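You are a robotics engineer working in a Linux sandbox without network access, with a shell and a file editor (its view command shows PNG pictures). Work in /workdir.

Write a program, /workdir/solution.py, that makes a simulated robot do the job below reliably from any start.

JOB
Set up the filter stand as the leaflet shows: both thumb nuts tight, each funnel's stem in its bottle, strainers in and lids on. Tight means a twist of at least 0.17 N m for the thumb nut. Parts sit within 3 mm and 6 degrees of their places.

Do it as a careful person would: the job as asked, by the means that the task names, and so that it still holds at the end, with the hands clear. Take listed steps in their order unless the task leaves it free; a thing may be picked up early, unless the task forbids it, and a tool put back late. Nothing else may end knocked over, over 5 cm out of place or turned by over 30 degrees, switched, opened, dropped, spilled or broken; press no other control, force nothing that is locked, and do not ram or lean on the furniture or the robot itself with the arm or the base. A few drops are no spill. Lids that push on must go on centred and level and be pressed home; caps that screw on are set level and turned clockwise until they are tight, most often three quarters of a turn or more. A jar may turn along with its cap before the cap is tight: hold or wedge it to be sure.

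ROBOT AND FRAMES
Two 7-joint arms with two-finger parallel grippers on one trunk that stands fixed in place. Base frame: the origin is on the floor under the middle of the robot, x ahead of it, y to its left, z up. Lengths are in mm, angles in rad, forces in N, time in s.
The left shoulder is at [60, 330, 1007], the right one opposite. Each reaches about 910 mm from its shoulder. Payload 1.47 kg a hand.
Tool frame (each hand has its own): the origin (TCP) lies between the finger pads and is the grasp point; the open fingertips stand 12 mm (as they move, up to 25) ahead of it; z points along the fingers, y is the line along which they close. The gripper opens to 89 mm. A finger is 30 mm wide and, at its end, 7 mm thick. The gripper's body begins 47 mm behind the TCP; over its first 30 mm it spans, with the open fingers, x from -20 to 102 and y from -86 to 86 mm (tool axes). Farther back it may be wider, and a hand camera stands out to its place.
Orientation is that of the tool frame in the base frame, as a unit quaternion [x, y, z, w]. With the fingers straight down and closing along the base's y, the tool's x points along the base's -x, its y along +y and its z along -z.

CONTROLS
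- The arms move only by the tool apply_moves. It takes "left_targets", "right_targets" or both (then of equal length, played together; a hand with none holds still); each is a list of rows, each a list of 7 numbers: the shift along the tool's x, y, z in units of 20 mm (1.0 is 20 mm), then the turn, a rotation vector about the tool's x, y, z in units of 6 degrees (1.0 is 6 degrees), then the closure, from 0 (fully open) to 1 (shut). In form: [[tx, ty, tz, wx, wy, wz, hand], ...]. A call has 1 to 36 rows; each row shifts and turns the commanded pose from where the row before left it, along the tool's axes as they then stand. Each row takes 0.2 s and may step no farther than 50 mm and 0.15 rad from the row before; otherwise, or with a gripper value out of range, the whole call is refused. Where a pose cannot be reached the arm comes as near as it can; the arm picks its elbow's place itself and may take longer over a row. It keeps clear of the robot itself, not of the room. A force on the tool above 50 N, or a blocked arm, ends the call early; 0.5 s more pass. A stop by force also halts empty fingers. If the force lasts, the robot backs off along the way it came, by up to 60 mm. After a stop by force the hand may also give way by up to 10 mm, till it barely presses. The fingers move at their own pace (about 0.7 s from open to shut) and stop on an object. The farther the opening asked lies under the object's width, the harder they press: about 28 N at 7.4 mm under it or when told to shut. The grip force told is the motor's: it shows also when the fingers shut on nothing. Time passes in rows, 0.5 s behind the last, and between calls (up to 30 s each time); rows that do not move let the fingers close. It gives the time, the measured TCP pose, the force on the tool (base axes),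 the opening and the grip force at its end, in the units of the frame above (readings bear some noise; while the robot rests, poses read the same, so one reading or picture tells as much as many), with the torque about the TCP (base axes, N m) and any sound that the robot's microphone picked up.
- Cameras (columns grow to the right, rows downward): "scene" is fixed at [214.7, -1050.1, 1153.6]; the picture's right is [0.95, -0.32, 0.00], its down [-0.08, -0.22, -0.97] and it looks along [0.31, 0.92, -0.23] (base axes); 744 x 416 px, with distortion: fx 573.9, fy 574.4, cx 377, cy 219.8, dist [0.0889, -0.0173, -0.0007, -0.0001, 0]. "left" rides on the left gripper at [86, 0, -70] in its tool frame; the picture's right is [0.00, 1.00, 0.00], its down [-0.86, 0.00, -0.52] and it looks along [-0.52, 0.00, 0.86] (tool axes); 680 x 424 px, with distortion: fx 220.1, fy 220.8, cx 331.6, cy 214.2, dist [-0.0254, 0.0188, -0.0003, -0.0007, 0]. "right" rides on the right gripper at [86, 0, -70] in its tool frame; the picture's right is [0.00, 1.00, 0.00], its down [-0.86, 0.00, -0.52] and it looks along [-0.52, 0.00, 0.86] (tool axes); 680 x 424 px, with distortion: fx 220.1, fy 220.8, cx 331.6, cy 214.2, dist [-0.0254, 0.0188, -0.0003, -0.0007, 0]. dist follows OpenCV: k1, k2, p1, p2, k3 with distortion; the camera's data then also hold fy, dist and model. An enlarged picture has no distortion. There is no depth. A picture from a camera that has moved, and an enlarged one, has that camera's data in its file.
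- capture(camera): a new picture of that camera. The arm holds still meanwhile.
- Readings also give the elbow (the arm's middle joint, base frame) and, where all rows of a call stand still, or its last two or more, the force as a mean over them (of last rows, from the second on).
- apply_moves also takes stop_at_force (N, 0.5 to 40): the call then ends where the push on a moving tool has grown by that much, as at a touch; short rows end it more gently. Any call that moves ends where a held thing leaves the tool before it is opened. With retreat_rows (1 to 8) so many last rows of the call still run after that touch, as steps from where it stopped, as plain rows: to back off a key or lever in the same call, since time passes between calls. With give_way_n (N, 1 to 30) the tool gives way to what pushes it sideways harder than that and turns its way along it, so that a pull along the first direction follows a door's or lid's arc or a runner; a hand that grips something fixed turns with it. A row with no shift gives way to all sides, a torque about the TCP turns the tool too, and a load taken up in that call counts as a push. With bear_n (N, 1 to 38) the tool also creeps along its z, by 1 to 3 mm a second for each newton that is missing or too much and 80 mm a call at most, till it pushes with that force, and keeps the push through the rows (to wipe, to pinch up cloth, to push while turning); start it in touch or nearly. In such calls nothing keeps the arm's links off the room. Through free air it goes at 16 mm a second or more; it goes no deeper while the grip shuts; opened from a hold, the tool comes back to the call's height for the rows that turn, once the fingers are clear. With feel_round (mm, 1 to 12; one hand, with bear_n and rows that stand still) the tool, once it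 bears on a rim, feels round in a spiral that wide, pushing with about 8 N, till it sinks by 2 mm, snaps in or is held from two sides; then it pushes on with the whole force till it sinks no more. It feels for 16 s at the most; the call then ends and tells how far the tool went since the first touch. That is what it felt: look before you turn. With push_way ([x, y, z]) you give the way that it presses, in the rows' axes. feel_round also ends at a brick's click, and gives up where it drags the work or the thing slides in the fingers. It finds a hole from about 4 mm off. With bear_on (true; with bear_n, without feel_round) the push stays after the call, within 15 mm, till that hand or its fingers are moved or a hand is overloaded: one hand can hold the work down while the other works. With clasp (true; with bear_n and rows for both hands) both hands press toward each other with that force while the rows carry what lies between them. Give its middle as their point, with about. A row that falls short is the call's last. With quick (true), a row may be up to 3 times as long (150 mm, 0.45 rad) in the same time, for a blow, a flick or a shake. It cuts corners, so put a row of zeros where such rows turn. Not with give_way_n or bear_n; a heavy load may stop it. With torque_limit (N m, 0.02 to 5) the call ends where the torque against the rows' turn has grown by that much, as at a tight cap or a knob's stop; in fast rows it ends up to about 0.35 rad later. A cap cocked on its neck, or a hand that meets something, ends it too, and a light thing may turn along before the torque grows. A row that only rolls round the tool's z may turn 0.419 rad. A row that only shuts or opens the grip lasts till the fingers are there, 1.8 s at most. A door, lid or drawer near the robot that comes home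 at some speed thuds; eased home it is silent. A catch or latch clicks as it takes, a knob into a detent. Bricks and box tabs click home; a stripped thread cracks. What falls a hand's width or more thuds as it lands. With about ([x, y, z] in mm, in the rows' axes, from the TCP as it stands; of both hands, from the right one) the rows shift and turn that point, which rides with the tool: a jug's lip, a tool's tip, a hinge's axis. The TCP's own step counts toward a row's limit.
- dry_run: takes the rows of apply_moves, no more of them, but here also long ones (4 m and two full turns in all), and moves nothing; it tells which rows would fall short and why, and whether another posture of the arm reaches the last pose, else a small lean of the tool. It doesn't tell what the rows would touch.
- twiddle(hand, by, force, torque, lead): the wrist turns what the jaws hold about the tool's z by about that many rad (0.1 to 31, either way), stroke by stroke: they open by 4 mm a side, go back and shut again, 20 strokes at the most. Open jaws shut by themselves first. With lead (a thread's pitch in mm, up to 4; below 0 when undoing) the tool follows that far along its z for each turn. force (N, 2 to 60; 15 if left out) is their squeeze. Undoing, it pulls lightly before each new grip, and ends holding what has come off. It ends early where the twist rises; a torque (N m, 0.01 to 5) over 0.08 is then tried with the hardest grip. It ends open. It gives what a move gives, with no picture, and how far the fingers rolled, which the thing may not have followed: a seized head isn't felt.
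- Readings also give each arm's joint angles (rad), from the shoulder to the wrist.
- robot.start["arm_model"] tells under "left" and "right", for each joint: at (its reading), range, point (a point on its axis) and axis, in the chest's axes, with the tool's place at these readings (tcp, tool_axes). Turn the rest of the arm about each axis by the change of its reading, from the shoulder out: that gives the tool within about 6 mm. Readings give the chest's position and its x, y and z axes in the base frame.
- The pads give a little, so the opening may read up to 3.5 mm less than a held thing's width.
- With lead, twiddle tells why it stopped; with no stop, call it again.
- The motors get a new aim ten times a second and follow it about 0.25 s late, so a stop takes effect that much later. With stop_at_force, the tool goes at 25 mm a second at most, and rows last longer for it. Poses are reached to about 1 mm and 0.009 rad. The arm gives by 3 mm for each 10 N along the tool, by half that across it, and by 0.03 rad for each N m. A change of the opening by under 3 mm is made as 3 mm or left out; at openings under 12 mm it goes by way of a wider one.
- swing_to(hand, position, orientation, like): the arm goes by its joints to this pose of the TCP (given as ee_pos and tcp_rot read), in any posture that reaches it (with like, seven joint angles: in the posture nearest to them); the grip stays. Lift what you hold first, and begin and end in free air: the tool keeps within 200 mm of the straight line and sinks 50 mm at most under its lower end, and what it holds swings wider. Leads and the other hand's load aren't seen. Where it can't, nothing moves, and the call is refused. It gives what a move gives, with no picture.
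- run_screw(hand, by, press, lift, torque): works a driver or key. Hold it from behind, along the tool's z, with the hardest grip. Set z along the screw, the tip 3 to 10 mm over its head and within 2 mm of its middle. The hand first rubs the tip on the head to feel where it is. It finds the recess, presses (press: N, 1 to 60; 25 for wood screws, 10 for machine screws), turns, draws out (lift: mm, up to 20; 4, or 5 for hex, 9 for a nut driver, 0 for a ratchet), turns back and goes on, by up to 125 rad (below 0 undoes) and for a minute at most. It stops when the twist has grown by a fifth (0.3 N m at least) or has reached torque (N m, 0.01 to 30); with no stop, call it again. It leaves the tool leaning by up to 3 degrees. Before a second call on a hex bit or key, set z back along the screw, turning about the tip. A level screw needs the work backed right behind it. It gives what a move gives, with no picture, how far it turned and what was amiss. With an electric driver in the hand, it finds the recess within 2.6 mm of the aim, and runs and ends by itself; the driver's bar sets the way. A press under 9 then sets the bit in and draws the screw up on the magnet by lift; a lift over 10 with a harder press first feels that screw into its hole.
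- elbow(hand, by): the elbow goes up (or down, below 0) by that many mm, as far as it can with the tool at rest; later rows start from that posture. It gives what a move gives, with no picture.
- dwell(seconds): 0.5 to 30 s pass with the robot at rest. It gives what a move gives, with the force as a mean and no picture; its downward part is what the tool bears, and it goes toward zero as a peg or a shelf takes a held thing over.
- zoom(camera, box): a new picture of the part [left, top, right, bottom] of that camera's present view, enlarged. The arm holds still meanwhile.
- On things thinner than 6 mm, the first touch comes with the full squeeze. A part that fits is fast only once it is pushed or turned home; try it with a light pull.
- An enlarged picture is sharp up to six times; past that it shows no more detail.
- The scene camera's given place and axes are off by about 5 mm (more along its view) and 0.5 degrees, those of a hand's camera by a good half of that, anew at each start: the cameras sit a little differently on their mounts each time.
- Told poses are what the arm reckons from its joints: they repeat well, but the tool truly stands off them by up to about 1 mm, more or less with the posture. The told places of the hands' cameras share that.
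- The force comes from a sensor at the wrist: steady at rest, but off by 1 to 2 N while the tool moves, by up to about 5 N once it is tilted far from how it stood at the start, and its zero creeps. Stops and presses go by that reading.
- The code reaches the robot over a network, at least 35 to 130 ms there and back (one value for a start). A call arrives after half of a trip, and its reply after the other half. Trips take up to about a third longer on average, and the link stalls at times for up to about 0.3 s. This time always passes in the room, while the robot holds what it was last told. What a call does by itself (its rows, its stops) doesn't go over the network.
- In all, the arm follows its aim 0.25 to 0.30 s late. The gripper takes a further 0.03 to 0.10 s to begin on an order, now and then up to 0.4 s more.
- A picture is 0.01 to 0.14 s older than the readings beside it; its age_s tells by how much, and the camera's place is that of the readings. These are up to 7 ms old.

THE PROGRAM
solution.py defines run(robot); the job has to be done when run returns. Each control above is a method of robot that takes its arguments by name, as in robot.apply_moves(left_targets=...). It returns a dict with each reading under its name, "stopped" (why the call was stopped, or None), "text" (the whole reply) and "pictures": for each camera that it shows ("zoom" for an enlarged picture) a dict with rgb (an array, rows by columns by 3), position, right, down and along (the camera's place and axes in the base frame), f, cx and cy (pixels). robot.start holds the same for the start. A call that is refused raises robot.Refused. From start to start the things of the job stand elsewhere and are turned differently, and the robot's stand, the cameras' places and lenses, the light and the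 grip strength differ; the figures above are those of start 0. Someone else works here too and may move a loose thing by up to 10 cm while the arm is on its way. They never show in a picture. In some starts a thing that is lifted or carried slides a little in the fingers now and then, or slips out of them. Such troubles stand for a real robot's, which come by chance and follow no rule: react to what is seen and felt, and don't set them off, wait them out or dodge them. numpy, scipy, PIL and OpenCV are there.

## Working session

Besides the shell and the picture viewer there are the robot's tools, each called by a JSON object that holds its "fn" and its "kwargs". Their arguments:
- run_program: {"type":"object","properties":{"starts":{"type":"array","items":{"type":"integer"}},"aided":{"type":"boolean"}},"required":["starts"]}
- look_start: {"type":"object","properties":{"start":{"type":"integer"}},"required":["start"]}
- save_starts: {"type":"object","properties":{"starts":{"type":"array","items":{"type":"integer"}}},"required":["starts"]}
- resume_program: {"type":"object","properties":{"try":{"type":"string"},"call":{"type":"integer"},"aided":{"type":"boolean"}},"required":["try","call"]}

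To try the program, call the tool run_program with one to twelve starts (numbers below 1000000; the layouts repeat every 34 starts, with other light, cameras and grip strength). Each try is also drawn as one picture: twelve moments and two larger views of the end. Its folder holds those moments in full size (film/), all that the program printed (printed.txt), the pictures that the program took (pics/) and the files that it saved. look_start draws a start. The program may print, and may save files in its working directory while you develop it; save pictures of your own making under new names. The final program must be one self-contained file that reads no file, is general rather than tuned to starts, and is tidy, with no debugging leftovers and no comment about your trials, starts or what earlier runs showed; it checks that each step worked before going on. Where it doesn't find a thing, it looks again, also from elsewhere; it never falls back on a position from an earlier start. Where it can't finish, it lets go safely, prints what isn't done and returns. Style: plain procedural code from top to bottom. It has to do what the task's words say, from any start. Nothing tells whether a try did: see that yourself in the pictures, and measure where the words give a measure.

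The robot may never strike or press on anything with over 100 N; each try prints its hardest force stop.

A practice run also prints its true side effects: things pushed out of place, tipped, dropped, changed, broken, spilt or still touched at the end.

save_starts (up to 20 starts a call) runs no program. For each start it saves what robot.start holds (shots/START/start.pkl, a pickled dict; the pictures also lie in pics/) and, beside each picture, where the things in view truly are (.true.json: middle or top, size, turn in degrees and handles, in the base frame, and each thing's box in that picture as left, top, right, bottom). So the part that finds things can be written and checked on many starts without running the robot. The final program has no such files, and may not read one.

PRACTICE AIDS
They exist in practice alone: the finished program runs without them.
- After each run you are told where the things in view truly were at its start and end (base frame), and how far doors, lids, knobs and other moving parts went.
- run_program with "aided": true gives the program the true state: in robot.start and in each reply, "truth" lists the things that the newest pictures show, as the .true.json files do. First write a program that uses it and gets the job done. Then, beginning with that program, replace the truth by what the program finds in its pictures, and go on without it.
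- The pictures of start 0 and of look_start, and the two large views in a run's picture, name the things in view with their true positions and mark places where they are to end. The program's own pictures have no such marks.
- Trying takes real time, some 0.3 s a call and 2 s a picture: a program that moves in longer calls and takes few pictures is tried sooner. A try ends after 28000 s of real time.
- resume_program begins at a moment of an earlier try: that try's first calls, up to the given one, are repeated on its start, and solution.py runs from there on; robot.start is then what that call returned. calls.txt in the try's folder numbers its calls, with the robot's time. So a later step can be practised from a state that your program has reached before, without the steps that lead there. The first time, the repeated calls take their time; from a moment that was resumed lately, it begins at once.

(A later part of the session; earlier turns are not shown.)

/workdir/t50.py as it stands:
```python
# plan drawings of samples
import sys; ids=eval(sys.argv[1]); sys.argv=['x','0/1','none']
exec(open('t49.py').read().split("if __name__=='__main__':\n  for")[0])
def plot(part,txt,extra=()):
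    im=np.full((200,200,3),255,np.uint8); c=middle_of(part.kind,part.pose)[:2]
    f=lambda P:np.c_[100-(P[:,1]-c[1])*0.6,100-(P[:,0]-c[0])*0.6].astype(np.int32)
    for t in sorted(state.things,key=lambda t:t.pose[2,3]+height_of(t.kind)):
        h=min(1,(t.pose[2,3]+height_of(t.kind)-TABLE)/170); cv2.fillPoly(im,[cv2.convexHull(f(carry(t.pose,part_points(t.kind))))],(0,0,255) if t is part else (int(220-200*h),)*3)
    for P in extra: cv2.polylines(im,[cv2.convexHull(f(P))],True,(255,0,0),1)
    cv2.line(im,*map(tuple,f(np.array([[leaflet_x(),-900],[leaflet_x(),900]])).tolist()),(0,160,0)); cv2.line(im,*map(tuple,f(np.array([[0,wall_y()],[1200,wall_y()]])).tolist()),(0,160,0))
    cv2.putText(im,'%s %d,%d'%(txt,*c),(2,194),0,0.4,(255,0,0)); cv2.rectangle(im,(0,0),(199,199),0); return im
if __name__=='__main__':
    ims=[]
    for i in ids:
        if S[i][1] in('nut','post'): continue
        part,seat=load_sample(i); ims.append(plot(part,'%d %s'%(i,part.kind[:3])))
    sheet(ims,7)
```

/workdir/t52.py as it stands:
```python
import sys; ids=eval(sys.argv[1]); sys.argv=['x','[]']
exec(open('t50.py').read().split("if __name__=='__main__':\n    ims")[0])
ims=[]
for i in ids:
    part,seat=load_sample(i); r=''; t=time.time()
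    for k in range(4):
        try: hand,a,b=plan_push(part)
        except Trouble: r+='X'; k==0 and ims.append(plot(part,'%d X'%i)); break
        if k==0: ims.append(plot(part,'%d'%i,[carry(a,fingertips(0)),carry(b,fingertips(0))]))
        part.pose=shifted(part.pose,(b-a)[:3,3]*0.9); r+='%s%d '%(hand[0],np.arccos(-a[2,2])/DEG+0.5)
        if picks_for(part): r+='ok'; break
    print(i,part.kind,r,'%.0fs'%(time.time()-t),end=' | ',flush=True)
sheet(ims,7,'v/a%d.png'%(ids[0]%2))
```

```bash
cd /workdir; cat src/10_head.py src/20_shapes.py src/50_plan.py
```

```text
"""Sets up the filter stand in the leaflet's order: bottles, posts, bridge, nuts, funnels, strainers, lids.

Lengths are in mm, angles in rad. A pose is a 4 x 4 matrix; a part's own frame has its origin
under the middle of its foot and z up.
"""
import collections
import functools
import itertools
import operator
from types import SimpleNamespace

import cv2
import numpy as np
from scipy import ndimage
from scipy.spatial import distance
from scipy.spatial.transform import Rotation

DEG = np.pi / 180
UP = np.array([0.0, 0.0, 1.0])
HANDS = ("left", "right")
TABLE = 740.0
first = operator.itemgetter(0)


# ---------------------------------------------------------------- poses

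def frame(position=(0, 0, 0), turn=(0, 0, 0)):
    pose = np.eye(4)
    pose[:3, :3] = Rotation.from_rotvec(np.array(turn, float)).as_matrix()
    pose[:3, 3] = position
    return pose


def upright(x, y, z, yaw=0.0):
    return frame((x, y, z), (0, 0, yaw))


def inverse(pose):
    return np.linalg.inv(pose)


def carry(pose, points):
    return np.asarray(points, float) @ pose[:3, :3].T + pose[:3, 3]


def shifted(pose, shift):
    return frame(shift) @ pose


def turned(pose, turn, point):
    return frame(point, turn) @ frame(-np.asarray(point, float)) @ pose


def turn_of(pose):
    return Rotation.from_matrix(pose[:3, :3]).as_rotvec()


def yaw_of(pose):
    return np.arctan2(pose[1, 0], pose[0, 0])


def lean_of(pose):
    return np.arccos(np.clip(pose[2, 2], -1, 1))


def wrap(angle, period=2 * np.pi):
    return (angle + period / 2) % period - period / 2


def norm(vectors):
    return np.linalg.norm(vectors, axis=-1)


# ---------------------------------------------------------------- shapes of the parts

def lathe(levels, x=0.0, y=0.0, solid=True):
    """A round body or hole; levels are (z, radius)."""
    z, radius = np.array(levels, float).T
    return SimpleNamespace(round=True, z=z, a=radius, b=radius, at=np.array([x, y, 0.0]), solid=solid)


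def prism(levels, x=0.0, y=0.0, solid=True):
    """A four-sided body or hole; levels are (z, half length, half width)."""
    z, a, b = np.array(levels, float).T
    return SimpleNamespace(round=False, z=z, a=a, b=b, at=np.array([x, y, 0.0]), solid=solid)


POST_X, BOTTLE_X = 88.0, 36.0
SHAPES = {
    "base": [prism([(0, 108, 48), (24, 108, 48)])]
    + [lathe([(18, 24.6), (23, 24.6), (24, 25.6)], s * BOTTLE_X, solid=False) for s in (-1, 1)]
    + [prism([(6, 7.2, 7.2), (23, 7.2, 7.2), (24, 8.2, 8.2)], s * POST_X, solid=False) for s in (-1, 1)],
    "bridge": [prism([(0, 106, 29), (12, 106, 29)])]
    + [lathe([(0, 23.2), (11, 23.2), (12, 24.2)], s * BOTTLE_X, solid=False) for s in (-1, 1)]
    + [lathe([(0, 4.7), (11, 4.7), (12, 5.7)], s * POST_X, solid=False) for s in (-1, 1)],
    "bottle": [lathe([(0, 24), (64, 24), (78, 11.3), (92, 11.3)]), lathe([(78, 9.3), (92, 9.3)], solid=False)],
    "post": [prism([(0, 6.95, 6.95), (146.5, 6.95, 6.95)]), lathe([(146.5, 3.85), (169, 3.85), (170, 2.9)])],
    "nut": [lathe([(0, 12.2), (13, 12.2)]), lathe([(0, 4.2), (13, 4.2)], solid=False)],
    "funnel": [lathe([(0, 3.5), (34, 3.7), (64, 22.7), (68.3, 22.7)]), lathe([(68.3, 27), (82, 27)]),
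               lathe([(34, 2.6), (69.5, 21.3), (69.6, 24.4), (81, 24.4), (82, 25.3)], solid=False)],
    "strainer": [lathe([(0, 2), (32, 20.5)]), lathe([(32, 24), (40.3, 24)]), lathe([(40.3, 27), (51, 27)]),
                 lathe([(1, 1.6), (33.2, 19.4), (33.4, 22), (51, 23.3)], solid=False)],
    "lid": [lathe([(0, 22), (6, 22)]), lathe([(6, 27), (9.5, 27), (12, 7), (26.6, 7)])],
    "block": [prism([(0, 55, 45), (26, 55, 45)])],
    "rack": [prism([(0, 78, 78), (78, 78, 78)])]
    + [lathe([(72, 23.5), (78, 23.5)], 40 * s, 40 * t, solid=False) for s in (-1, 1) for t in (-1, 1)],
}

# The edges of one fully open finger that stand out against the table, in the tool frame.
FINGER_EDGES = np.array([[(-10, 44.4, 10.15), (10, 44.4, 10.15)], [(-14.5, 44.4, -8), (-14.5, 44.4, 7)],
                         [(14.1, 47.4, 11.13), (14.1, 50.4, 11.13)], [(16, 51.3, 0), (16, 51.3, 9)]])


def height_of(kind):
    return max(body.z[-1] for body in SHAPES[kind])


def middle_of(kind, pose):
    return carry(pose, (0, 0, height_of(kind) / 2))


def depth_in(body, points):
    """About how deep the points lie in a body; below zero outside of it."""
    x, y, z = np.moveaxis(points - body.at, -1, 0)
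    a, b = np.interp(z, body.z, body.a), np.interp(z, body.z, body.b)
    side = a - np.hypot(x, y) if body.round else np.minimum(a - abs(x), b - abs(y))
    beyond = 0 if body.solid else 1.0
    return np.minimum(side, np.minimum(z - body.z[0], body.z[-1] - z) + beyond)


def hidden(kind, points, eye):
    """Which points (in a part's frame) that part hides from the eye."""
    way = eye - points
    way /= norm(way)[:, None]
    samples = points[:, None] + way[:, None] * (0.6 * 1.13 ** np.arange(48))[:, None]
    inside = np.zeros(samples.shape[:2], bool)
    for body in SHAPES[kind]:
        if body.solid:
            inside |= depth_in(body, samples) > 0.12
        else:
            inside &= depth_in(body, samples) < -0.12
    return inside.any(axis=1)


def outline(kind, eye, spacing):
    """Points and directions of the edges that a part shows to an eye given in its frame."""
    points, ways = [], []

    def line(p, q):
        count = max(1, int(norm(q - p) / spacing))
        if norm(q - p) > 2:
            points.append(p + np.outer((np.arange(count) + 0.5) / count, q - p))
            ways.append(np.tile((q - p) / norm(q - p), (count, 1)))

    if kind == "fingers":
        for ends in np.vstack([FINGER_EDGES, FINGER_EDGES * (1, -1, 1)]):
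            line(*ends)
        return np.vstack(points), np.vstack(ways)
    for body in SHAPES[kind]:
        if body.round:
            offset = eye - body.at
            for z, radius in zip(body.z, body.a):
                angle = np.linspace(0, 2 * np.pi, max(10, int(2 * np.pi * radius / spacing)), endpoint=False)
                points.append(body.at + np.c_[radius * np.cos(angle), radius * np.sin(angle), z + 0 * angle])
                ways.append(np.c_[-np.sin(angle), np.cos(angle), 0 * angle])
            for i in range(len(body.z) - 1 if body.solid else 0):
                slope = (body.a[i + 1] - body.a[i]) / (body.z[i + 1] - body.z[i])
                cosine = (body.a[i] + slope * (offset[2] - body.z[i])) / (norm(offset[:2]) + 1e-6)
                for sign in (-1, 1) if abs(cosine) < 1 else ():
                    angle = np.arctan2(offset[1], offset[0]) + sign * np.arccos(cosine)
                    line(*[body.at + (body.a[j] * np.cos(angle), body.a[j] * np.sin(angle), body.z[j])
                           for j in (i, i + 1)])
        else:
            corners = [[body.at + (s * a, t * b, z) for s, t in ((1, 1), (-1, 1), (-1, -1), (1, -1))]
                       for z, a, b in zip(body.z, body.a, body.b)]
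            for i, k in itertools.product(range(len(corners)), range(4)):
                line(corners[i][k - 1], corners[i][k])
                if i:
                    line(corners[i - 1][k], corners[i][k])
    points, ways = np.vstack(points), np.vstack(ways)
    seen = ~hidden(kind, points, eye)
    return points[seen], ways[seen]


def tip_reach(width):
    """How far the fingertips stand ahead of the TCP at this opening."""
    return np.sqrt(55.0 ** 2 - (width / 2 - 9.0) ** 2) - 30.0


def hand_boxes(width):
    """The camera and the gripper as boxes (low corner, high corner) in the tool frame."""
    tip, half = tip_reach(width), width / 2
    boxes = [((60, -24, -105), (104, 24, -55)), ((-38, -62, -200), (38, 62, -62)), ((-20, -45, -62), (20, 45, -47)),
             ((-56, -22, -132), (-38, 22, -77))]
    for sign in (-1, 1):
        for x, inner, outer, back, front in ((15, 0, 8, 22, 0), (15, 0, 13, 42, 22), (14, 2, 28, 62, 40),
                                             (16, -half + 10, 40, 95, 58)):
            y = sorted((sign * (half + inner), sign * (half + outer)))
            boxes.append(((-x, y[0], tip - back), (x, y[1], tip - front)))
    return np.array(boxes, float)


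def behind_boxes(boxes, points, eye):
    way = (points - eye)[:, None]
    way = np.where(abs(way) < 1e-9, 1e-9, way)
    low, high = (boxes[:, 0] - eye) / way, (boxes[:, 1] - eye) / way
    enter, leave = np.minimum(low, high).max(axis=2), np.maximum(low, high).min(axis=2)
    return ((enter < leave) & (enter < 1) & (leave > 0)).any(axis=1)


# ---------------------------------------------------------------- keeping clear of things

def thing(kind, pose):
    """A thing on the table: where it is, where it was first found, and where it stood when it was last taken."""
    return SimpleNamespace(kind=kind, pose=pose, home=pose, stood=pose, placed=kind == "base", lost=False, tight=False,
                           cornered=False, failed=[])


def all_of(kind):
    return [item for item in state.things if item.kind == kind]


def move_to(item, pose):
    """Gives a thing a new pose; the base and the parts in place on it move as one."""
    if item.kind == "base" and pose[:3, 0] @ item.pose[:3, 0] < 0:
        pose = pose @ frame(turn=np.pi * UP)
    change = pose @ inverse(item.pose)
    for other in [other for other in state.things if other.placed] if item.placed else [item]:
        other.pose = change @ other.pose


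def box_points(low, high, spacing):
    axes = [np.linspace(a, b, int(np.ceil((b - a) / spacing)) + 1) for a, b in zip(low, high)]
    points = np.stack(np.meshgrid(*axes), axis=-1).reshape(-1, 3)
    return points[((points == low) | (points == high)).any(axis=1)]


def hand_points(width):
    return points_of_hand(round(width))


@functools.cache
def points_of_hand(width):
    return np.vstack([box_points(low, high, 8 if high[2] > -30 else 14) for low, high in hand_boxes(width)])


def fingertips(width):
    return [(x, side * (width / 2 + out), tip_reach(width)) for x in (-15, 0, 15) for side in (-1, 1) for out in (0, 8)]


@functools.cache
def part_points(kind):
    points = []
    for body in SHAPES[kind]:
        for z in np.linspace(body.z[0], body.z[-1], int((body.z[-1] - body.z[0]) / 12) + 2) if body.solid else ():
            a, b = np.interp(z, body.z, body.a), np.interp(z, body.z, body.b)
            angle = np.arange(12) * np.pi / 6
            points.append(np.c_[a * np.cos(angle), a * np.sin(angle), z + 0 * angle] if body.round
                          else box_points(np.array([-a, -b, z]), np.array([a, b, z]), 12))
    return np.vstack(points)


def gap_to(item, points):
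    """The least distance from the points to a thing, its holes taken as filled."""
    x, y, z = carry(inverse(item.pose), points).T
    gap = np.inf
    for body in SHAPES[item.kind]:
        if body.solid:
            a, b = np.interp(z, body.z, body.a), np.interp(z, body.z, body.b)
            side = np.hypot(x, y) - a if body.round else np.maximum(abs(x) - a, abs(y) - b)
            beyond = np.maximum(body.z[0] - z, z - body.z[-1])
            gaps = np.where((side > 0) & (beyond > 0), np.hypot(side, beyond), np.maximum(side, beyond))
            gap = min(gap, gaps.min())
    return gap


def clearance(points, items):
    low, high = points.min(axis=0) - 170, points.max(axis=0) + 170
    near = [item for item in items if ((item.pose[:2, 3] > low[:2]) & (item.pose[:2, 3] < high[:2])).all()]
    points = points[points[:, 2] < TABLE + 280]
    return min([gap_to(item, points) for item in near if len(points)] + [100.0])


def on_plan(plan, points):
    """What a plan of the table holds under the points."""
    return sample(plan, (points[None, :, :2] - CORNER) / CELL)[0]


def wall_y():
    """The side wall, taken to stand as close beside the parts as it can."""
    return max([485.0] + [max(item.home[1, 3] + 100, item.pose[1, 3] + 30) for item in state.things])


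def leaflet_x():
    """The foot of the leaflet, which leans back from behind the parts, taken to stand as close to them as it can."""
    return max([725.0] + [max(item.home[0, 3] + 45, item.pose[0, 3] + 30) for item in state.things])


def room_clearance(points):
    """The gap to the side wall and to the leaflet."""
    return min(wall_y() - points[:, 1].max(), (leaflet_x() + 0.45 * (points[:, 2] - TABLE) - points[:, 0]).min())


def gaps_at(hand, joints, points, items):
    """In a posture, the gaps from the hand's points to the things, from the arm to them, and from both to the room."""
    tool, axes, pivots = forward(hand, joints)
    wrist, elbow, points = pivots[5], pivots[3], carry(tool, points)
    forearm = axes[4] * np.sign(axes[4] @ (elbow - wrist))
    balls = np.vstack([wrist + np.outer((-50, 0, 50), axes[5]), wrist + np.outer((70, 140, 210), forearm),
                       carry(tool, [(0, 0, -247), (0, 0, -200)])])
    return np.array([clearance(points, items), min(clearance(balls, items), balls[:, 2].min() - TABLE) - 50,
                     min(room_clearance(points), room_clearance(balls) - 50, wall_y() - 135 - elbow[1])])


def crossings(hand, start, over, last):
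    """Ways across from one posture to another, each as (stops of a swing or None for a straight move, postures)."""
    straight = postures_along(hand, start, over)
    if abs(straight[-1] - last).max() < 0.45 and all(supple(hand, joints) for joints in straight[1:]):
        yield None, straight
    for count in (1, 2, 3):
        stops = [posture(hand, over[len(over) * i // count]) for i in range(1, count)] + [last]
        if all(supple(hand, joints) for joints in stops[:-1]):
            yield stops, np.vstack([np.linspace(a, b, 2 + 16 // count) for a, b in zip([start] + stops, stops)])


def route(hand, goal):
    """The lowest way to a pose that keeps clear of everything: the poses up, over and down, and a swing's stops."""
    start, held = state.aim[hand], state.held[hand]
    points = np.vstack([hand_points(width)[::3] for width in (width_of(hand), 88.8 * (1 - state.closure[hand]))])
    if held:
        points = np.vstack([hand_points(width_of(hand))[::3], carry(held.in_hand, part_points(held.kind))])
    items = [item for item in state.things if item is not held]
    now, wanted = follow(hand, joints_of(hand), start), posture(hand, goal)
    needed = [np.minimum((16, 10, 10), gaps_at(hand, joints, points, items) - 2) for joints in (now, wanted)]
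    short = norm(goal[:2, 3] - start[:2, 3]) < 30 and norm(turn_of(inverse(start) @ goal)) < 0.3
    level = TABLE + (120 if state.surveyed else 230)
    drop = max(pose[2, 3] - carry(pose, points)[:, 2].min() for pose in (start, goal))
    limit = max(628, stretch(hand, start), stretch(hand, goal))
    best = (-np.inf,)
    for height in (min(start[2, 3], goal[2, 3]) if short else level + drop) + np.arange(0, 240, 20):
        tops = [within_reach(hand, shifted(pose, max(0, height - pose[2, 3]) * UP), limit) for pose in (start, goal)]
        up, down = steps_to(start, tops[0], 30), steps_to(tops[1], goal, 30)
        rise, fall = postures_along(hand, now, up), postures_along(hand, wanted, steps_to(goal, tops[1], 30))
        over = [within_reach(hand, pose, limit) for pose in between(hand, *tops, 30, wrist=rise[-1][6])]
        ends = min((gaps_at(hand, joints, points, items) - least).min()
                   for leg, least in zip((rise, fall), needed) for joints in leg)
        for stops, postures in crossings(hand, rise[-1], over, fall[-1]):
            near = short and not stops
            least = np.maximum(np.minimum(*needed), (-np.inf if near else 20, -np.inf, -np.inf))
            sag = 0 if near else min(carry(forward(hand, joints)[0], points)[:, 2].min() for joints in postures) - level
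            margin = min(ends, sag + 10, *((gaps_at(hand, q, points, items) - least).min() for q in postures))
            if margin >= 0:
                return up, over, down, stops
            if margin > best[0] + 1:
                best = margin, up, over, down, stops
    if best[0] < -20:
        raise Trouble(f"no clear way for the {hand} hand")
    return best[1:]


def travel(hand, goal):
    """Takes a hand to a pose in free air, with the other hand out of the way."""
    other = HANDS[1 - HANDS.index(hand)]
    if state.busy == other:
        park(other)
    state.busy = hand
    up, over, down, stops = route(hand, goal)
    if not stops:
        return glide(hand, up + over + down)
    glide(hand, [state.aim[hand]] + up)
    for stop in stops:
        swing(hand, stop)
    return glide(hand, over[-1:] + down)


def park(hand):
    travel(hand, tool_pose((480, 300, 1400), 0, 70 * DEG) if hand == "left" else tool_pose((420, -470, 1100), 0))
    state.busy = None


# ---------------------------------------------------------------- choosing a grip

# Ways to hold a part: the width there, the lowest and the highest place for the fingertips, and how far they may
# reach past its axis where it lies. All but the first serve only to shift or turn a part that has toppled.
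Grip = collections.namedtuple("Grip", "width low high room")
GRIPS = {"bottle": [Grip(48, 38, 62, 22), Grip(48, 4, 20, 22), Grip(22.6, 79.5, 90.5, 20)],
         "post": [Grip(14, 108, 130, 5.5), Grip(14, 60, 80, 5.5), Grip(14, 5, 35, 5.5)],
         "bridge": [Grip(58, 1.5, 10.5, 0)], "nut": [Grip(24, 1.5, 11.5, 10)],
         "funnel": [Grip(54, 69.5, 80.5, 25), Grip(7.2, 5, 28, 6)], "strainer": [Grip(54, 41.8, 49.5, 25)],
         "lid": [Grip(14, 13.5, 25, 5), Grip(54, 1.5, 14, 15)]}

# How far a part goes down from where it enters until it sits.
ENTRY = {"bottle": 6, "post": 18, "bridge": 23.5, "nut": 11.5, "funnel": 68, "strainer": 40, "lid": 6}

# The thread's pitch, and half of the turn that the hand gives a nut in one stroke.
PITCH, STROKE = 1.25, 45 * DEG

# For a change of grip on the table: the lean (degrees) at which a part may be let go, and at which it then rests.
RELEASES = {"bottle": ((0, 0), (90, 90)), "post": ((90, 90),), "bridge": ((0, 0),), "nut": ((0, 0), (25, 0), (90, 90)),
            "funnel": ((70.5, 70.5), (100, 70.5), (180, 180)), "strainer": ((58, 58), (95, 58), (180, 180)),
            "lid": ((0, 0), (30, 0), (55, 0), (138.5, 138.5))}


def resting(kind, x, y, z, lean, yaw):
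    """The pose of a part whose top leans toward yaw, with its middle over x, y and its lowest point at z."""
    pose = frame(turn=yaw * UP) @ frame(turn=(0, lean, 0)) @ frame((0, 0, -height_of(kind) / 2))
    return shifted(pose, (x, y, z - carry(pose, part_points(kind))[:, 2].min()))


def toppled(part):
    return lean_of(part.pose) > 25 * DEG


@functools.cache
def grip_on(kind, grip, heading, tilt, along, lying):
    """The tool's pose in the frame of a part that it holds at a tilt from its axis; None if the palm is in the way.

    The more the hand is tilted, the farther the leading corner of its fingertips reaches past the axis.
    """
    width, low, high, room = grip
    slant, side, flipped = np.arcsin(abs(np.sin(tilt))), -1 if tilt < 0 else 1, abs(tilt) > np.pi / 2
    past = min(8, slant / (3 * DEG) - 15, room - 30 * np.cos(slant) if lying and slant > 0.9 else np.inf)
    tool = (frame(turn=heading * UP) @ tool_pose((side * past + along, 0, high if flipped else low), 0, tilt)
            @ frame((15 * (-side if flipped else side), 0, -tip_reach(width))))
    body = np.vstack([box_points(*box, 4) for box in hand_boxes(width)[[0, 2, 3]]])
    return tool if gap_to(thing(kind, np.eye(4)), carry(tool, body)) > 3 else None


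def lifted(tool, rise):
    """The pose drawn up, square to the line along which the fingers close."""
    way = UP - tool[2, 1] * tool[:3, 1]
    return shifted(tool, rise * way / way[2])


def rise_over(part, tool):
    """How far the hand goes up from its grip until the fingertips are level with the part's top."""
    return carry(part.pose, part_points(part.kind))[:, 2].max() - carry(tool, fingertips(part.grip.width))[:, 2].min()


def draw_out(part):
    """How far a part has to go straight up to be free of what it stands in."""
    foot = part.pose[None, :3, 3] + UP
    holders = [item for item in state.things if item is not part and gap_to(item, foot) < 3]
    return max([0] + [item.pose[2, 3] + height_of(item.kind) - part.pose[2, 3] for item in holders]) + 18


def grip_cost(hand, tool, width, opening, lift, items):
    """How awkward it is to work at this pose and up to lift above it; inf where it can't be done."""
    if tool[2, 2] > -np.cos(60 * DEG) or abs(tool[2, 1]) > 0.55:
        return np.inf
    roll = abs(wrap(heading_of(tool) - bearing(hand, tool[:3, 3])))
    reach = max(stretch(hand, tool), stretch(hand, shifted(tool, lift * UP)))
    if roll > 150 * DEG or reach > 633:
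        return np.inf
    points, tips = carry(tool, hand_points(opening)), carry(tool, fingertips(width))
    room = room_clearance(points)
    if room < -15 or min(points[:, 2].min(), tips[:, 2].min(), TABLE + clearance(tips, items)) < TABLE - 1.5:
        return np.inf
    on_rest = (on_plan(state.bridge_rest, points) * (points[:, 2] < TABLE + 15)).any() and tips[:, 2].min() < TABLE + 10
    points = np.vstack([carry(lifted(tool, 2), hand_points(opening)),
                        carry(lifted(tool, 25), hand_points(opening))[points[:, 2] < tool[2, 3] + 70]])
    bridge = [item for item in items if item.kind == "bridge" and item.placed]
    gap = clearance(points, [item for item in items if not (item.kind == "bridge" and item.placed)])
    if min(gap, clearance(points, bridge)) < 0.5:
        return np.inf
    blind = clearance(carry(tool, np.linspace((86, 0, -70), (20, 0, 10), 8)), items) < 12
    return (20 / (gap + 1) + max(0, 25 - room) / 8 + max(0, reach - 600) / 15 + (roll / (150 * DEG)) ** 2 * 0.7 + blind
            + np.arccos(min(1.0, -tool[2, 2])) / (24 * DEG) + 4 * abs(tool[2, 1]) + 8 * on_rest)


def fits_round(kind, pose, tool, points):
    """Whether the hand's points pass a part on their way down to this pose of the tool."""
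    swept = np.vstack([carry(lifted(tool, rise), points) for rise in (0, 8, 16, 24)])
    return gap_to(thing(kind, pose), swept) > 1


def arm_fits(hand, tool, points, items):
    """Whether the arm reaches a pose with room to move, clear of the things and of the room."""
    joints = posture(hand, tool)
    return comfortable(hand, joints, tool) and (gaps_at(hand, joints, points, items)[1:] > (5, -15)).all()


def grips_at(part, pose, choices, task):
    """For each choice (hand, grip, tilt, along) that can "take", "rest" or "seat" a part at a pose: (cost, tool)."""
    kind, grips = part.kind, {}
    items = [item for item in state.things if item is not part]
    margin, rise = (16, draw_out(part)) if task == "take" else (9, ENTRY[kind] + 6 if task == "seat" else 28)
    strokes = kind == "nut" and task == "seat"
    step = {"post": 90, "bridge": 180, "nut": 30}.get(kind, 5 if task == "take" and not toppled(part) else 15)
    for hand, grip, tilt, along in choices:
        headings = np.arange(0, 360, step) * DEG
        if strokes:
            headings = bearing(hand, pose[:3, 3]) - yaw_of(pose) + STROKE * np.array([1, 0, -1])
        holds = [grip_on(kind, grip, heading, tilt, along, toppled(part)) for heading in headings]
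        tools = [pose @ hold for hold in holds if hold is not None]
        options = [(grip_cost(hand, tool, grip.width, grip.width + margin, rise, items), tool) for tool in tools]
        options = [(max(options, key=first)[0], tools[0])] if strokes and tools else sorted(options, key=first)
        points = hand_points(grip.width + margin)
        for cost, tool in options[:12]:
            if cost < np.inf and fits_round(kind, pose, tool, points) and arm_fits(hand, tool, points, items):
                grips[hand, grip, tilt, along] = cost + abs(along) / 40 + 3 * GRIPS[kind].index(grip), tool
                break
    return grips


def best_pair(part, picks, places):
    """The cheapest choice that works at both ends, as (cost, choice, tool's pose at the one end and at the other)."""
    pairs = [(picks[choice][0] + places[choice][0] + 3 * part.failed.count(choice), choice, picks[choice][1],
              places[choice][1]) for choice in picks if choice in places]
    return min(pairs, key=first, default=(np.inf,))


def rests_for(part):
    """Poses on bare table at which a part may be let go, each with the pose that it then takes; near ones first."""
    kind, room = part.kind, cv2.distanceTransform(state.bare.astype(np.uint8), cv2.DIST_L2, 5) * CELL
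    items = [item for item in state.things if item is not part]
    spots = [(x, y) for x in range(360, int(leaflet_x()) - 40, 40) for y in range(-360, int(wall_y()) - 80, 40)]
    for x, y in sorted(spots, key=lambda spot: norm(spot - part.pose[:2, 3])):
        for leans in RELEASES[kind][:None if toppled(part) else 1]:
            for yaw in np.arange(0, 360, 30 if leans[0] or kind == "bridge" else 360) * DEG:
                poses = [resting(kind, x, y, TABLE, lean * DEG, yaw) for lean in leans]
                points = carry(poses[1], part_points(kind))
                if on_plan(room, points).min() > 20 and clearance(points, items) > 25:
                    yield poses


def plan_move(part, seat):
    """The best move of a part: to its seat or, where no one grip does that, to a rest on the table on the way there.

    Gives the choice of grip, the tool's poses at both ends, and the pose at that rest or None.
    """
    grips = GRIPS[part.kind][:None if toppled(part) else 1]
    tilts = np.arange(-176, 180, 8) if toppled(part) else np.arange(0, 60, 8)
    alongs = (0, -20, 20, -40, 40) if part.kind == "bridge" else (0,)
    choices = list(itertools.product(HANDS, grips, tilts * DEG, alongs))
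    upright_choices = [choice for choice in choices if choice[1] == grips[0]]
    places = grips_at(part, part.pose if seat is None else seat, upright_choices, "seat")
    picks = places if seat is None else grips_at(part, part.pose, choices, "take")
    best = *best_pair(part, picks, places), None
    rests = rests_for(part) if picks and places and best[0] == np.inf else ()
    for number, (release, rest) in enumerate(rests):
        cost, *move = best_pair(part, picks, grips_at(part, release, picks, "rest"))
        if cost < best[0]:
            cost += min(30, best_pair(part, grips_at(part, rest, places, "take"), places)[0])
            best = (cost, *move, rest) if cost < best[0] else best
        if best[0] < min(picks.values(), key=first)[0] + 6 + number / 8:
            break
    part.cornered = best[0] == np.inf
    if part.cornered:
        raise Trouble(f"no grip reaches the {part.kind} and its place")
    return best[1:]



def pushes_for(part, items):
    """Level shifts that take a part toward open table in easy reach, the best first."""
    points, middle = carry(part.pose, part_points(part.kind)), middle_of(part.kind, part.pose)
    front = CORNER[0] + CELL * state.bare.any(axis=0).argmax()
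    options = []
    for way in np.arange(0, 360, 15) * DEG:
        shift = 50 * np.array([np.cos(way), np.sin(way), 0])
        end = (middle + shift)[:2]
        outside = end - np.clip(end, (front + 80, -300), (620, wall_y() - 110))
        gaps = [clearance(points + share * shift, items) for share in (0, 0.3, 0.6, 1)]
        if min(gaps) > min(gaps[0], 0) - 2 and (outside[0] > -40 or shift[0] > 0):
            options.append((norm(outside) - min(gaps[-1], 60), shift))
    return [shift for _, shift in sorted(options, key=first)]


def plan_push(part):
    """How shut fingers can push a cornered part free: the hand, and the tool's poses at both ends."""
    items, points = [item for item in state.things if item is not part], hand_points(0)
    middle = middle_of(part.kind, part.pose)
    heights = (3, 29) if middle[2] > TABLE + 20 else (3,)
    for shift in pushes_for(part, items):
        options = []
        for heading, tilt, height in itertools.product(range(0, 360, 15), range(0, 50, 8), heights):
            tool = tool_pose(middle, heading * DEG, tilt * DEG)
            tips = carry(tool, fingertips(0))
            tool = shifted(tool, (*(middle - tips.mean(axis=0))[:2], TABLE + height - tips[:, 2].min()))
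            while not fits_round(part.kind, part.pose, shifted(tool, shift / 25), points):
                tool = shifted(tool, -shift / 12)
            for hand in HANDS:
                cost = sum(grip_cost(hand, shifted(tool, t * shift), 0, 0, 30, items) for t in (0, 0.5, 1))
                options += [(cost + height / 10, hand, tool, shifted(tool, shift))] * (cost < np.inf)
        for _, hand, *ends in sorted(options, key=first):
            if all(arm_fits(hand, end, points, items) for end in ends):
                return hand, *ends
    raise Trouble(f"the {part.kind} cannot be pushed free")
```

```bash
cd /workdir; cat src/80_job.py src/90_run.py
```

```text
# ---------------------------------------------------------------- moving a part to its place

# Where to aim, try by try, toward the camera's side and across. The camera can't tell how a post's foot swings its way.
ASIDES = ((0, 0), (0, 0), (1, 0), (-1, 0), (0, 1), (0, -1), (2, 0), (-2, 0), (0, 2), (0, -2))
POST_ASIDES = [(0, 0)] + [(sign * 1.3 * i, 0) for i in range(1, 8) for sign in (1, -1)]

# The parts that are stacked over a hole of the bridge, and how far above the bridge's underside each has its foot.
STACKED = {"funnel": -56.0, "strainer": -14.2, "lid": 30.7}

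# The twist (N m) at which a nut is tight, with a margin for the reading, and the twist past which it is not turned.
TIGHT, AMPLE = 0.19, 0.27


def placed_at(kind, side):
    return next(item for item in all_of(kind) if item.placed and item.side == side)


def seen_loose(hand, part):
    """Looks at a part that is about to be taken."""
    return refit(part, look_at(hand, part.kind, part.pose), loose_freedoms(part.kind, part.pose))


def top_of(part):
    return carry(part.pose, (0, 0, height_of(part.kind)))


def hole_of(side):
    """The middle of the bridge's hole over a bottle."""
    holes = carry(all_of("bridge")[0].pose, [(-BOTTLE_X, 0, 0), (BOTTLE_X, 0, 0)])
    return holes[norm(holes - seat_of("bottle", side)[:3, 3]).argmin()]


def seat_of(kind, side):
    """Where a part belongs, going by the part on which it rests."""
    base = all_of("base")[0].pose
    if kind in ("bottle", "post"):
        return base @ frame((side * BOTTLE_X, 0, 18) if kind == "bottle" else (side * POST_X, 0, 6))
    if kind in ("bridge", "nut"):
        studs = [top_of(placed_at("post", end)) for end in (-1, 1)]
        x, y, _ = studs[1] - studs[0]
        if kind == "nut":
            return upright(*studs[(side + 1) // 2][:2], TABLE + 164.5, yaw_of(base))
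        return upright(*(studs[0] + studs[1])[:2] / 2, TABLE + 152.5, np.arctan2(y, x))
    x, y, z = hole_of(side)
    if kind != "funnel":
        x, y, _ = top_of(placed_at("funnel" if kind == "strainer" else "strainer", side))
    return upright(x, y, z + STACKED[kind], yaw_of(base))


def look_at_seat(hand, kind, side):
    """Measures anew the part on which a part is to rest."""
    seat = seat_of(kind, side)
    if kind in ("bridge", "nut"):
        posts = all_of("post") if kind == "bridge" else [placed_at("post", side)]
        under = min(posts, key=lambda post: norm(top_of(post) - carry(tool_of(hand), (86, 0, 0))))
        view = close_up(hand, carry(under.pose, [(0, 0, 150), (0, 0, 170)]), 14)
        freedoms, pivot = [free(4, 4), free(9, 9)], None
    else:
        below = {"bottle": "base", "post": "base", "funnel": "bridge", "strainer": "funnel", "lid": "strainer"}[kind]
        under = placed_at(below, side) if COUNTS[below] == 2 else all_of(below)[0]
        pivot = np.r_[seat[:2, 3], under.pose[2, 3] + height_of(below)]
        view = close_up(hand, pivot + 40 * np.array([(1, 0, 0), (-1, 0, 0), (0, 1, 0), (0, -1, 0)]))
        yaw = 0.6 * (COUNTS[below] == 1)
        freedoms = [free(3, 3, yaw=yaw), free(10, 10, yaw=6 * yaw)]
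    if not refit(under, view, freedoms, pivot):
        all_of("base")[0].lost = True
        raise Trouble(f"the place for the {kind} is not seen")


def approach(part, seat):
    """Takes a hand over a part, again if the part shows elsewhere; gives the hand, its hold, and the move's end.

    With no seat, the part is to be turned where it is. From here on it counts as lost until it is held,
    so that it is sought anew after any trouble.
    """
    for _ in range(4):
        sunk = TABLE - carry(part.pose, part_points(part.kind))[:, 2].min()
        part.pose = shifted(part.pose, max(0, sunk - 0.5) * UP)
        part.stood, part.lost = part.pose, True
        choice, pick, place, rest = plan_move(part, seat)
        hand, part.grip, hold = *choice[:2], inverse(part.pose) @ pick
        part.failed.append(choice)
        state.closure[hand] = closure_for(part.grip.width + 16)
        travel(hand, within_reach(hand, lifted(pick, rise_over(part, pick) + 25), 633))
        seen = seen_loose(hand, part)
        off = inverse(pick) @ part.pose @ hold
        if seen and norm(off[:3, 3]) < 7 and norm(turn_of(off)) < 6 * DEG:
            return hand, hold, place, rest
        if not seen:
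            break
        part.failed.pop()
    raise Trouble(f"the {part.kind} is not where it was seen")


def take(hand, part, hold):
    """Lowers the open fingers round a part and shuts them on it."""
    kind, width, pick = part.kind, part.grip.width, part.pose @ hold
    slide(hand, lifted(pick, rise_over(part, pick) + 6))
    if drive(hand, steps_to(state.aim[hand], pick, 5) + [pick], stop_at_force=6):
        if (tool_of(hand) - pick)[2, 3] > 3:
            raise Trouble(f"the fingers met something on their way to the {kind}")
        slide(hand, lifted(tool_of(hand), 1.5))
    elif seen_loose(hand, part) and norm((part.pose @ hold - tool_of(hand))[:2, 3]) > 0.7:
        settle(hand, shifted(pick, (part.pose @ hold - pick)[:3, 3] * (1, 1, 0)), tolerance=0.7)
    set_opening(hand, width + 3, *[width - 9] * 3)
    if abs(width_of(hand) - width + 1) > 3.5:
        raise Trouble(f"the fingers did not shut on the {kind}")
    part.in_hand = inverse(tool_of(hand)) @ part.pose
    part.in_hand = shifted(part.in_hand, (0, -carry(part.in_hand, (0, 0, part.grip.low + 6))[1], 0))
    part.lost, part.taken_at, state.held[hand] = False, tool_of(hand), part


def look_in_hand(hand, part):
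    """Measures how a part sits in the fingers."""
    tool = tool_of(hand)
    part.pose = tool @ part.in_hand
    freedoms = [free(2, 1.5, 2, 1, 2, 1 * (part.kind == "bridge"), tool), free(8, 2, 12, 2, 14, 2, tool)]
    if part.kind == "post":
        along = upright(0, 0, 0, heading_of(tool))
        freedoms = [free(0, 1.5, 3, 1, axes=along), free(6, 2, 12, 2, axes=along)]
    if not refit(part, look_at(hand, part.kind, part.pose, 10), freedoms, carry(tool, (0, 0, 12))):
        raise Trouble(f"the {part.kind} is not seen in the fingers")
    part.in_hand = inverse(tool) @ part.pose


def tool_at_seat(part, side, near):
    """The tool's pose that puts the held part in its seat, turned as nearly like the given pose as may be."""
    seat = seat_of(part.kind, side)
    turn = wrap(yaw_of(near @ part.in_hand) - yaw_of(seat))
    step = {"post": np.pi / 2, "bridge": np.pi}.get(part.kind)
    return seat @ frame(turn=(np.round(turn / step) * step if step else turn) * UP) @ inverse(part.in_hand)


def hover_over(hand, kind, place):
    """The tool's pose over a place from which the camera sees the seat past the held part."""
    aside = np.zeros(3)
    if kind == "bridge":
        aside = place[:3, 1] * np.copysign(50, place[:3, 1] @ (shoulder(hand) - place[:3, 3]))
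    elif kind not in ("bottle", "post") and place[2, 0] > 0:
        aside = -70 * place[:3, 2] * (1, 1, 0)
    return within_reach(hand, shifted(place, aside + (ENTRY[kind] + 26) * UP), 633)


def insert(hand, part, side, place):
    """Takes a held part to its seat and lowers it in; where it lands too high, tries again, then ever farther aside."""
    kind, entry = part.kind, ENTRY[part.kind]
    for number, aside in enumerate(POST_ASIDES if kind == "post" else ASIDES):
        if number < 2 or number % 5 == 0:
            travel(hand, hover_over(hand, kind, place))
            look_in_hand(hand, part)
            look_at_seat(hand, kind, side)
            place = tool_at_seat(part, side, place)
        aim = shifted(place, carry(upright(0, 0, 0, heading_of(place)), (*aside, 0)))
        if norm((aim - state.aim[hand])[:2, 3]) > 15:
            slide(hand, shifted(aim, (entry + 20) * UP))
        settle(hand, shifted(aim, (entry + 4) * UP), carry(part.in_hand, (0, 0, entry)))
        low = 5.5 if kind == "nut" else -4
        near = shifted(aim, min(entry, 20) * UP)
        poses = steps_to(state.aim[hand], near, 5 if entry > 30 else 2) + steps_to(near, shifted(aim, low * UP), 2)
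        drive(hand, poses + poses[-1:], stop_at_force=6 if kind == "nut" else 8)
        part.pose = tool_of(hand) @ part.in_hand
        if (tool_of(hand) - place)[2, 3] < {"nut": entry - 1.8, "post": 6}.get(kind, 2.8 + 0.15 * number):
            return
        slide(hand, shifted(tool_of(hand), ((place - tool_of(hand))[2, 3] + entry + 5) * UP), 8)
    raise Trouble(f"the {kind} does not go into its place")


def let_go(hand, part, shift=(0, 0, 0)):
    """Eases the hand, shifted by so much, then opens the fingers and draws them up clear of the part."""
    settle(hand, shifted(tool_of(hand), shift), tolerance=0.4)
    state.held[hand] = None
    set_opening(hand, *[part.grip.width + 9] * 3)
    slide(hand, lifted(state.aim[hand], rise_over(part, state.aim[hand]) + 6), 10)


def set_down(hand, part, place):
    """Lowers a held part until it touches, at about this pose of the tool, and lets go of it."""
    part.pose = place @ part.in_hand
    travel(hand, within_reach(hand, shifted(place, (draw_out(part) + 10) * UP), 633))
    drive(hand, steps_to(state.aim[hand], shifted(place, -10 * UP), 3), stop_at_force=4)
    part.pose = tool_of(hand) @ part.in_hand
    let_go(hand, part)


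def look_back(hand, part, side):
    """Measures a part that was let go in its seat; it counts as lost if it does not show there.

    A small difference in height is the camera's own error and is taken out along the line of sight.
    """
    slide(hand, within_reach(hand, shifted(state.aim[hand], 20 * UP), 633))
    bridge = all_of("bridge")[0]
    if part.kind in STACKED:
        refit(bridge, look_at(hand, "bridge", bridge.pose), [free(3, 3, yaw=0.6)])
    seat = seat_of(part.kind, side)
    part.pose = upright(*seat[:3, 3], yaw_of(part.pose))
    view = look_at(hand, part.kind, part.pose)
    freedoms = [free(3, 3, yaw=0.5 * (part is bridge)), free(5, 5, 8, 6, 6, 2 * (part is bridge))]
    part.lost = not refit(part, view, [free(4, 4)] if part.kind == "post" else freedoms)
    rise, sight = (part.pose - seat)[2, 3], top_of(part) - view.pose[:3, 3]
    if abs(rise) < 3:
        part.pose = shifted(part.pose, -rise * sight / sight[2])


def off_centre(part, side):
    """The level shift that would bring a stacked part right over its hole in the bridge."""
    return (hole_of(side) - top_of(part)) * (1, 1, 0)


def sits_well(part, side, play):
    """Whether a part is down in its seat, a nut tight, and a stacked part within so much of its axis."""
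    x, y, z = (part.pose - seat_of(part.kind, side))[:3, 3]
    centred = part.kind not in STACKED or norm(off_centre(part, side)) < play
    return (np.hypot(x, y) < 5 and -6 < z < 3 and lean_of(part.pose) < 4 * DEG and centred
            and (part.tight or part.kind != "nut"))


def turn_about(hand, start, axis, angle):
    """Turns the hand about an upright axis to so far clockwise from start; a nut that slips may end the move early."""
    now = wrap(heading_of(start) - heading_of(state.aim[hand]))
    angles = np.linspace(now, angle, int(abs(angle - now) / 0.14) + 2)
    stopped = drive(hand, [turned(start, -turn * UP, axis) for turn in (*angles[1:], angle)])
    if (stopped and "held thing" not in stopped) or norm(force_of(hand)) > 14:
        raise Trouble(f"the {hand} hand met something")


def light_stroke(hand, nut, start, axis):
    """Swings back, then turns a nut in a grip that slips easily; gives the twist that is left at the end."""
    turn_about(hand, start, axis, 0)
    set_opening(hand, *[nut.grip.width - 1.5] * 2)
    turn_about(hand, start, axis, 2 * STROKE)
    twist = twist_of(hand)
    set_opening(hand, *[nut.grip.width + 9] * 2)
    return twist - twist_of(hand)


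def firm_stroke(hand, nut, start, axis):
    """Turns a nut in the hardest grip, in small steps and no farther than is ample; gives the greatest twist felt.

    The sensor's zero changes along the stroke, so it is read on the swing back.
    """
    marks, zeros, hardest = np.linspace(0, 2 * STROKE, 7), [], 0.0
    for angle in marks[::-1]:
        turn_about(hand, start, axis, angle)
        zeros.insert(0, twist_of(hand))
    set_opening(hand, nut.grip.width + 3, nut.grip.width - 3, 0, 0)
    for angle in np.arange(0.04, 2 * STROKE, 0.04):
        turn_about(hand, start, axis, angle)
        hardest = max(hardest, twist_of(hand) - np.interp(angle, marks, zeros))
        if hardest > AMPLE:
            break
    set_opening(hand, *[nut.grip.width + 9] * 2)
    return hardest


def screw_down(hand, nut):
    """Swings the hand about the stud, stroke by stroke: lightly holding the nut until it drags, then firmly.

    Where the fingers slip short of an ample twist, three strokes have to show that it is tight.
    """
    start, state.held[hand] = tool_of(hand), None
    axis = (start @ nut.in_hand)[:3, 3]
    lowest = start[2, 3] - (axis[2] - TABLE - 164.5) + 1
    dragged, twists = 0, []
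    for number in range(45):
        start = shifted(start, -min(PITCH * STROKE / np.pi, start[2, 3] - lowest) * UP)
        if dragged < 2 and number < 30:
            dragged = dragged + 1 if abs(light_stroke(hand, nut, start, axis)) > 0.035 else 0
            continue
        twists.append(firm_stroke(hand, nut, start, axis))
        dragged = 2 if twists[-1] > TIGHT / 2 else 0
        nut.tight = twists[-1] > AMPLE or sum(twist > TIGHT for twist in twists) == 3
        if nut.tight:
            return
    raise Trouble("the nut does not come tight")


def move_on(part, side):
    """One move of a part: into its seat, where a nut is then screwed tight, or to a rest on the way there."""
    seat = seat_of(part.kind, side)
    on_stud = part.kind == "nut" and norm((part.pose - seat)[:3, 3] * (2, 2, 1)) < 12
    hand, hold, place, rest = approach(part, None if on_stud else seat)
    take(hand, part, hold)
    if not on_stud:
        slide(hand, shifted(state.aim[hand], draw_out(part) * UP), 10)
        if rest is not None:
            set_down(hand, part, place)
            part.pose, part.stood, part.lost, part.failed = rest, rest, True, []
            return
        insert(hand, part, side, place)
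    if part.kind == "nut":
        screw_down(hand, part)
    let_go(hand, part, np.clip(off_centre(part, side), -2, 2) + 0.7 * UP if part.kind in STACKED else (0, 0, 0))
    look_back(hand, part, side)


def push_free(part):
    """Pushes a cornered part gently toward open table, where it is then sought anew."""
    part.cornered, part.lost = False, True
    hand, start, end = plan_push(part)
    state.closure[hand] = 1.0
    travel(hand, within_reach(hand, shifted(start, 75 * UP), 633))
    slide(hand, within_reach(hand, shifted(start, 55 * UP), 633))
    if drive(hand, steps_to(state.aim[hand], start, 5) + [start], stop_at_force=5):
        raise Trouble(f"the fingers met something beside the {part.kind}")
    drive(hand, steps_to(start, end, 4) + [end], stop_at_force=5)
    way = (tool_of(hand) - start)[:3, 3] * (1, 1, 0)
    part.pose = shifted(part.pose, way)
    for shift in (-way / 6, 60 * UP):
        slide(hand, within_reach(hand, shifted(state.aim[hand], shift), 633), 10)


def free_hand(hand):
    """Puts back what a hand holds, or draws its open fingers up."""
    part = state.held[hand]
    if part:
        try:
            set_down(hand, part, part.taken_at)
        except Trouble as trouble:
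            print(f"Putting the {part.kind} back: {trouble}.")
            part.pose = tool_of(hand) @ part.in_hand
        part.lost, state.held[hand] = True, None
    if tool_of(hand)[2, 3] < TABLE + 280:
        set_opening(hand, *[max(width_of(hand), 88.8 * (1 - state.closure[hand])) + 6] * 2)
        drive(hand, steps_to(state.aim[hand], within_reach(hand, lifted(state.aim[hand], 60), 633), 10))


def mount(kind, side):
    """Puts a part of this kind in its place, with new tries where a step fails.

    A toppled part goes first, as it may roll away, unless no grip reaches it yet.
    """
    loose = [item for item in all_of(kind) if not item.placed]
    for item in loose:
        item.lost, item.cornered = item.lost or toppled(item), False
    play = 1.5
    for _ in range(18):
        try:
            seat = seat_of(kind, side)
            if not all(search_for(item, [] if item.placed else [seat]) for item in state.things if item.lost):
                break
            part = min(loose, key=lambda item: ((way := norm((item.pose - seat)[:2, 3])) > 15, item.cornered,
                                                not toppled(item), way))
            if sits_well(part, side, play):
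                part.pose = upright(*top_of(part)[:2], seat_of(kind, side)[2, 3], yaw_of(part.pose))
                part.placed, part.side = True, side
                return
            if norm((part.pose - seat)[:2, 3]) < 15:
                play = min(3.0, play + 0.4)
            if part.cornered and norm((part.pose - seat)[:2, 3]) > 15:
                push_free(part)
            else:
                move_on(part, side)
        except Trouble as trouble:
            print(f"With a {kind}: {trouble}.")
            free_hand(state.busy)
    raise Trouble(f"a {kind} could not be put in its place")

# ---------------------------------------------------------------- the job

def begin(robot):
    start = robot.start
    state.robot, state.reading, state.model = robot, start, start["arm_model"]
    state.chest = np.array(start["chest position"], float)
    state.aim = {hand: tool_of(hand) for hand in HANDS}
    state.closure, state.held = dict.fromkeys(HANDS, 0.0), dict.fromkeys(HANDS)
    state.correction, state.calibrated = {hand: np.eye(4) for hand in HANDS}, set()
    state.lens = {hand: make_view(start["pictures"][hand], np.eye(4)) for hand in HANDS}
    state.mount = {hand: inverse(tool_of(hand)) @ state.lens[hand].told for hand in HANDS}
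    state.things, state.busy, state.surveyed = [], "right", False


def run(robot):
    begin(robot)
    steps = [(kind, order) for kind in ("bottle", "post", "bridge", "nut", "funnel", "strainer", "lid")
             for order in (1, -1)[:COUNTS[kind]]]
    try:
        survey()
        far = 1 if all_of("base")[0].pose[0, 0] > 0 else -1
        while steps:
            mount(steps[0][0], steps[0][1] * far)
            steps.pop(0)
        print("The filter stand is set up.")
    except Trouble as trouble:
        print(f"Stopped: {trouble}. Not done: {', '.join(kind for kind, _ in steps)}.")
    try:
        if state.busy:
            park(state.busy)
    except Trouble as trouble:
        print(f"Drawing back: {trouble}.")
```

```bash
cd /workdir; sed -i 's/^import sys; ids=eval(sys.argv\[1\]); sys.argv=\[.x.,.\[\].\]/import sys; IDS=eval(sys.argv[1]); sys.argv=["x","[]"]/; s/^for i in ids:/for i in IDS:/; s/ids\[0\]%2/IDS[0]%2/' t52.py; cat t52.py | head -5; (timeout 550 python3 t52.py "[7,111,119,155,227,269,279,319,371,379,397,431,527,561,615,631,657,665,691,773,787,801,815,11,63]" > o1.txt 2>&1 &) ; timeout 550 python3 t52.py "[58,84,110,118,294,318,372,378,382,396,422,430,476,482,484,526,538,630,632,658,668,760,772,786,788,798,814,8,36]" > o2.txt 2>&1; sleep 5; cat o1.txt; echo; cat o2.txt
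```

```text
import sys; IDS=eval(sys.argv[1]); sys.argv=["x","[]"]
exec(open('t50.py').read().split("if __name__=='__main__':\n    ims")[0])
ims=[]
for i in IDS:
    part,seat=load_sample(i); r=''; t=time.time()
Traceback (most recent call last):
  File "/workdir/t52.py", line 7, in <module>
    try: hand,a,b=plan_push(part)
                  ~~~~~~~~~^^^^^^
  File "/workdir/src/50_plan.py", line 376, in plan_push
    options += [(cost + height / 10, hand, tool, shifted(tool, shift))] * (cost < np.inf)
               ~~~~~~~~~~~~~~~~~~~~~~~~~~~~~~~~~~~~~~~~~~~~~~~~~~~~~~~~~^~~~~~~~~~~~~~~~~
TypeError: can't multiply sequence by non-int of type 'numpy.bool'

Traceback (most recent call last):
  File "/workdir/t52.py", line 7, in <module>
    try: hand,a,b=plan_push(part)
                  ~~~~~~~~~^^^^^^
  File "/workdir/src/50_plan.py", line 376, in plan_push
    options += [(cost + height / 10, hand, tool, shifted(tool, shift))] * (cost < np.inf)
               ~~~~~~~~~~~~~~~~~~~~~~~~~~~~~~~~~~~~~~~~~~~~~~~~~~~~~~~~~^~~~~~~~~~~~~~~~~
TypeError: can't multiply sequence by non-int of type 'numpy.bool'
```

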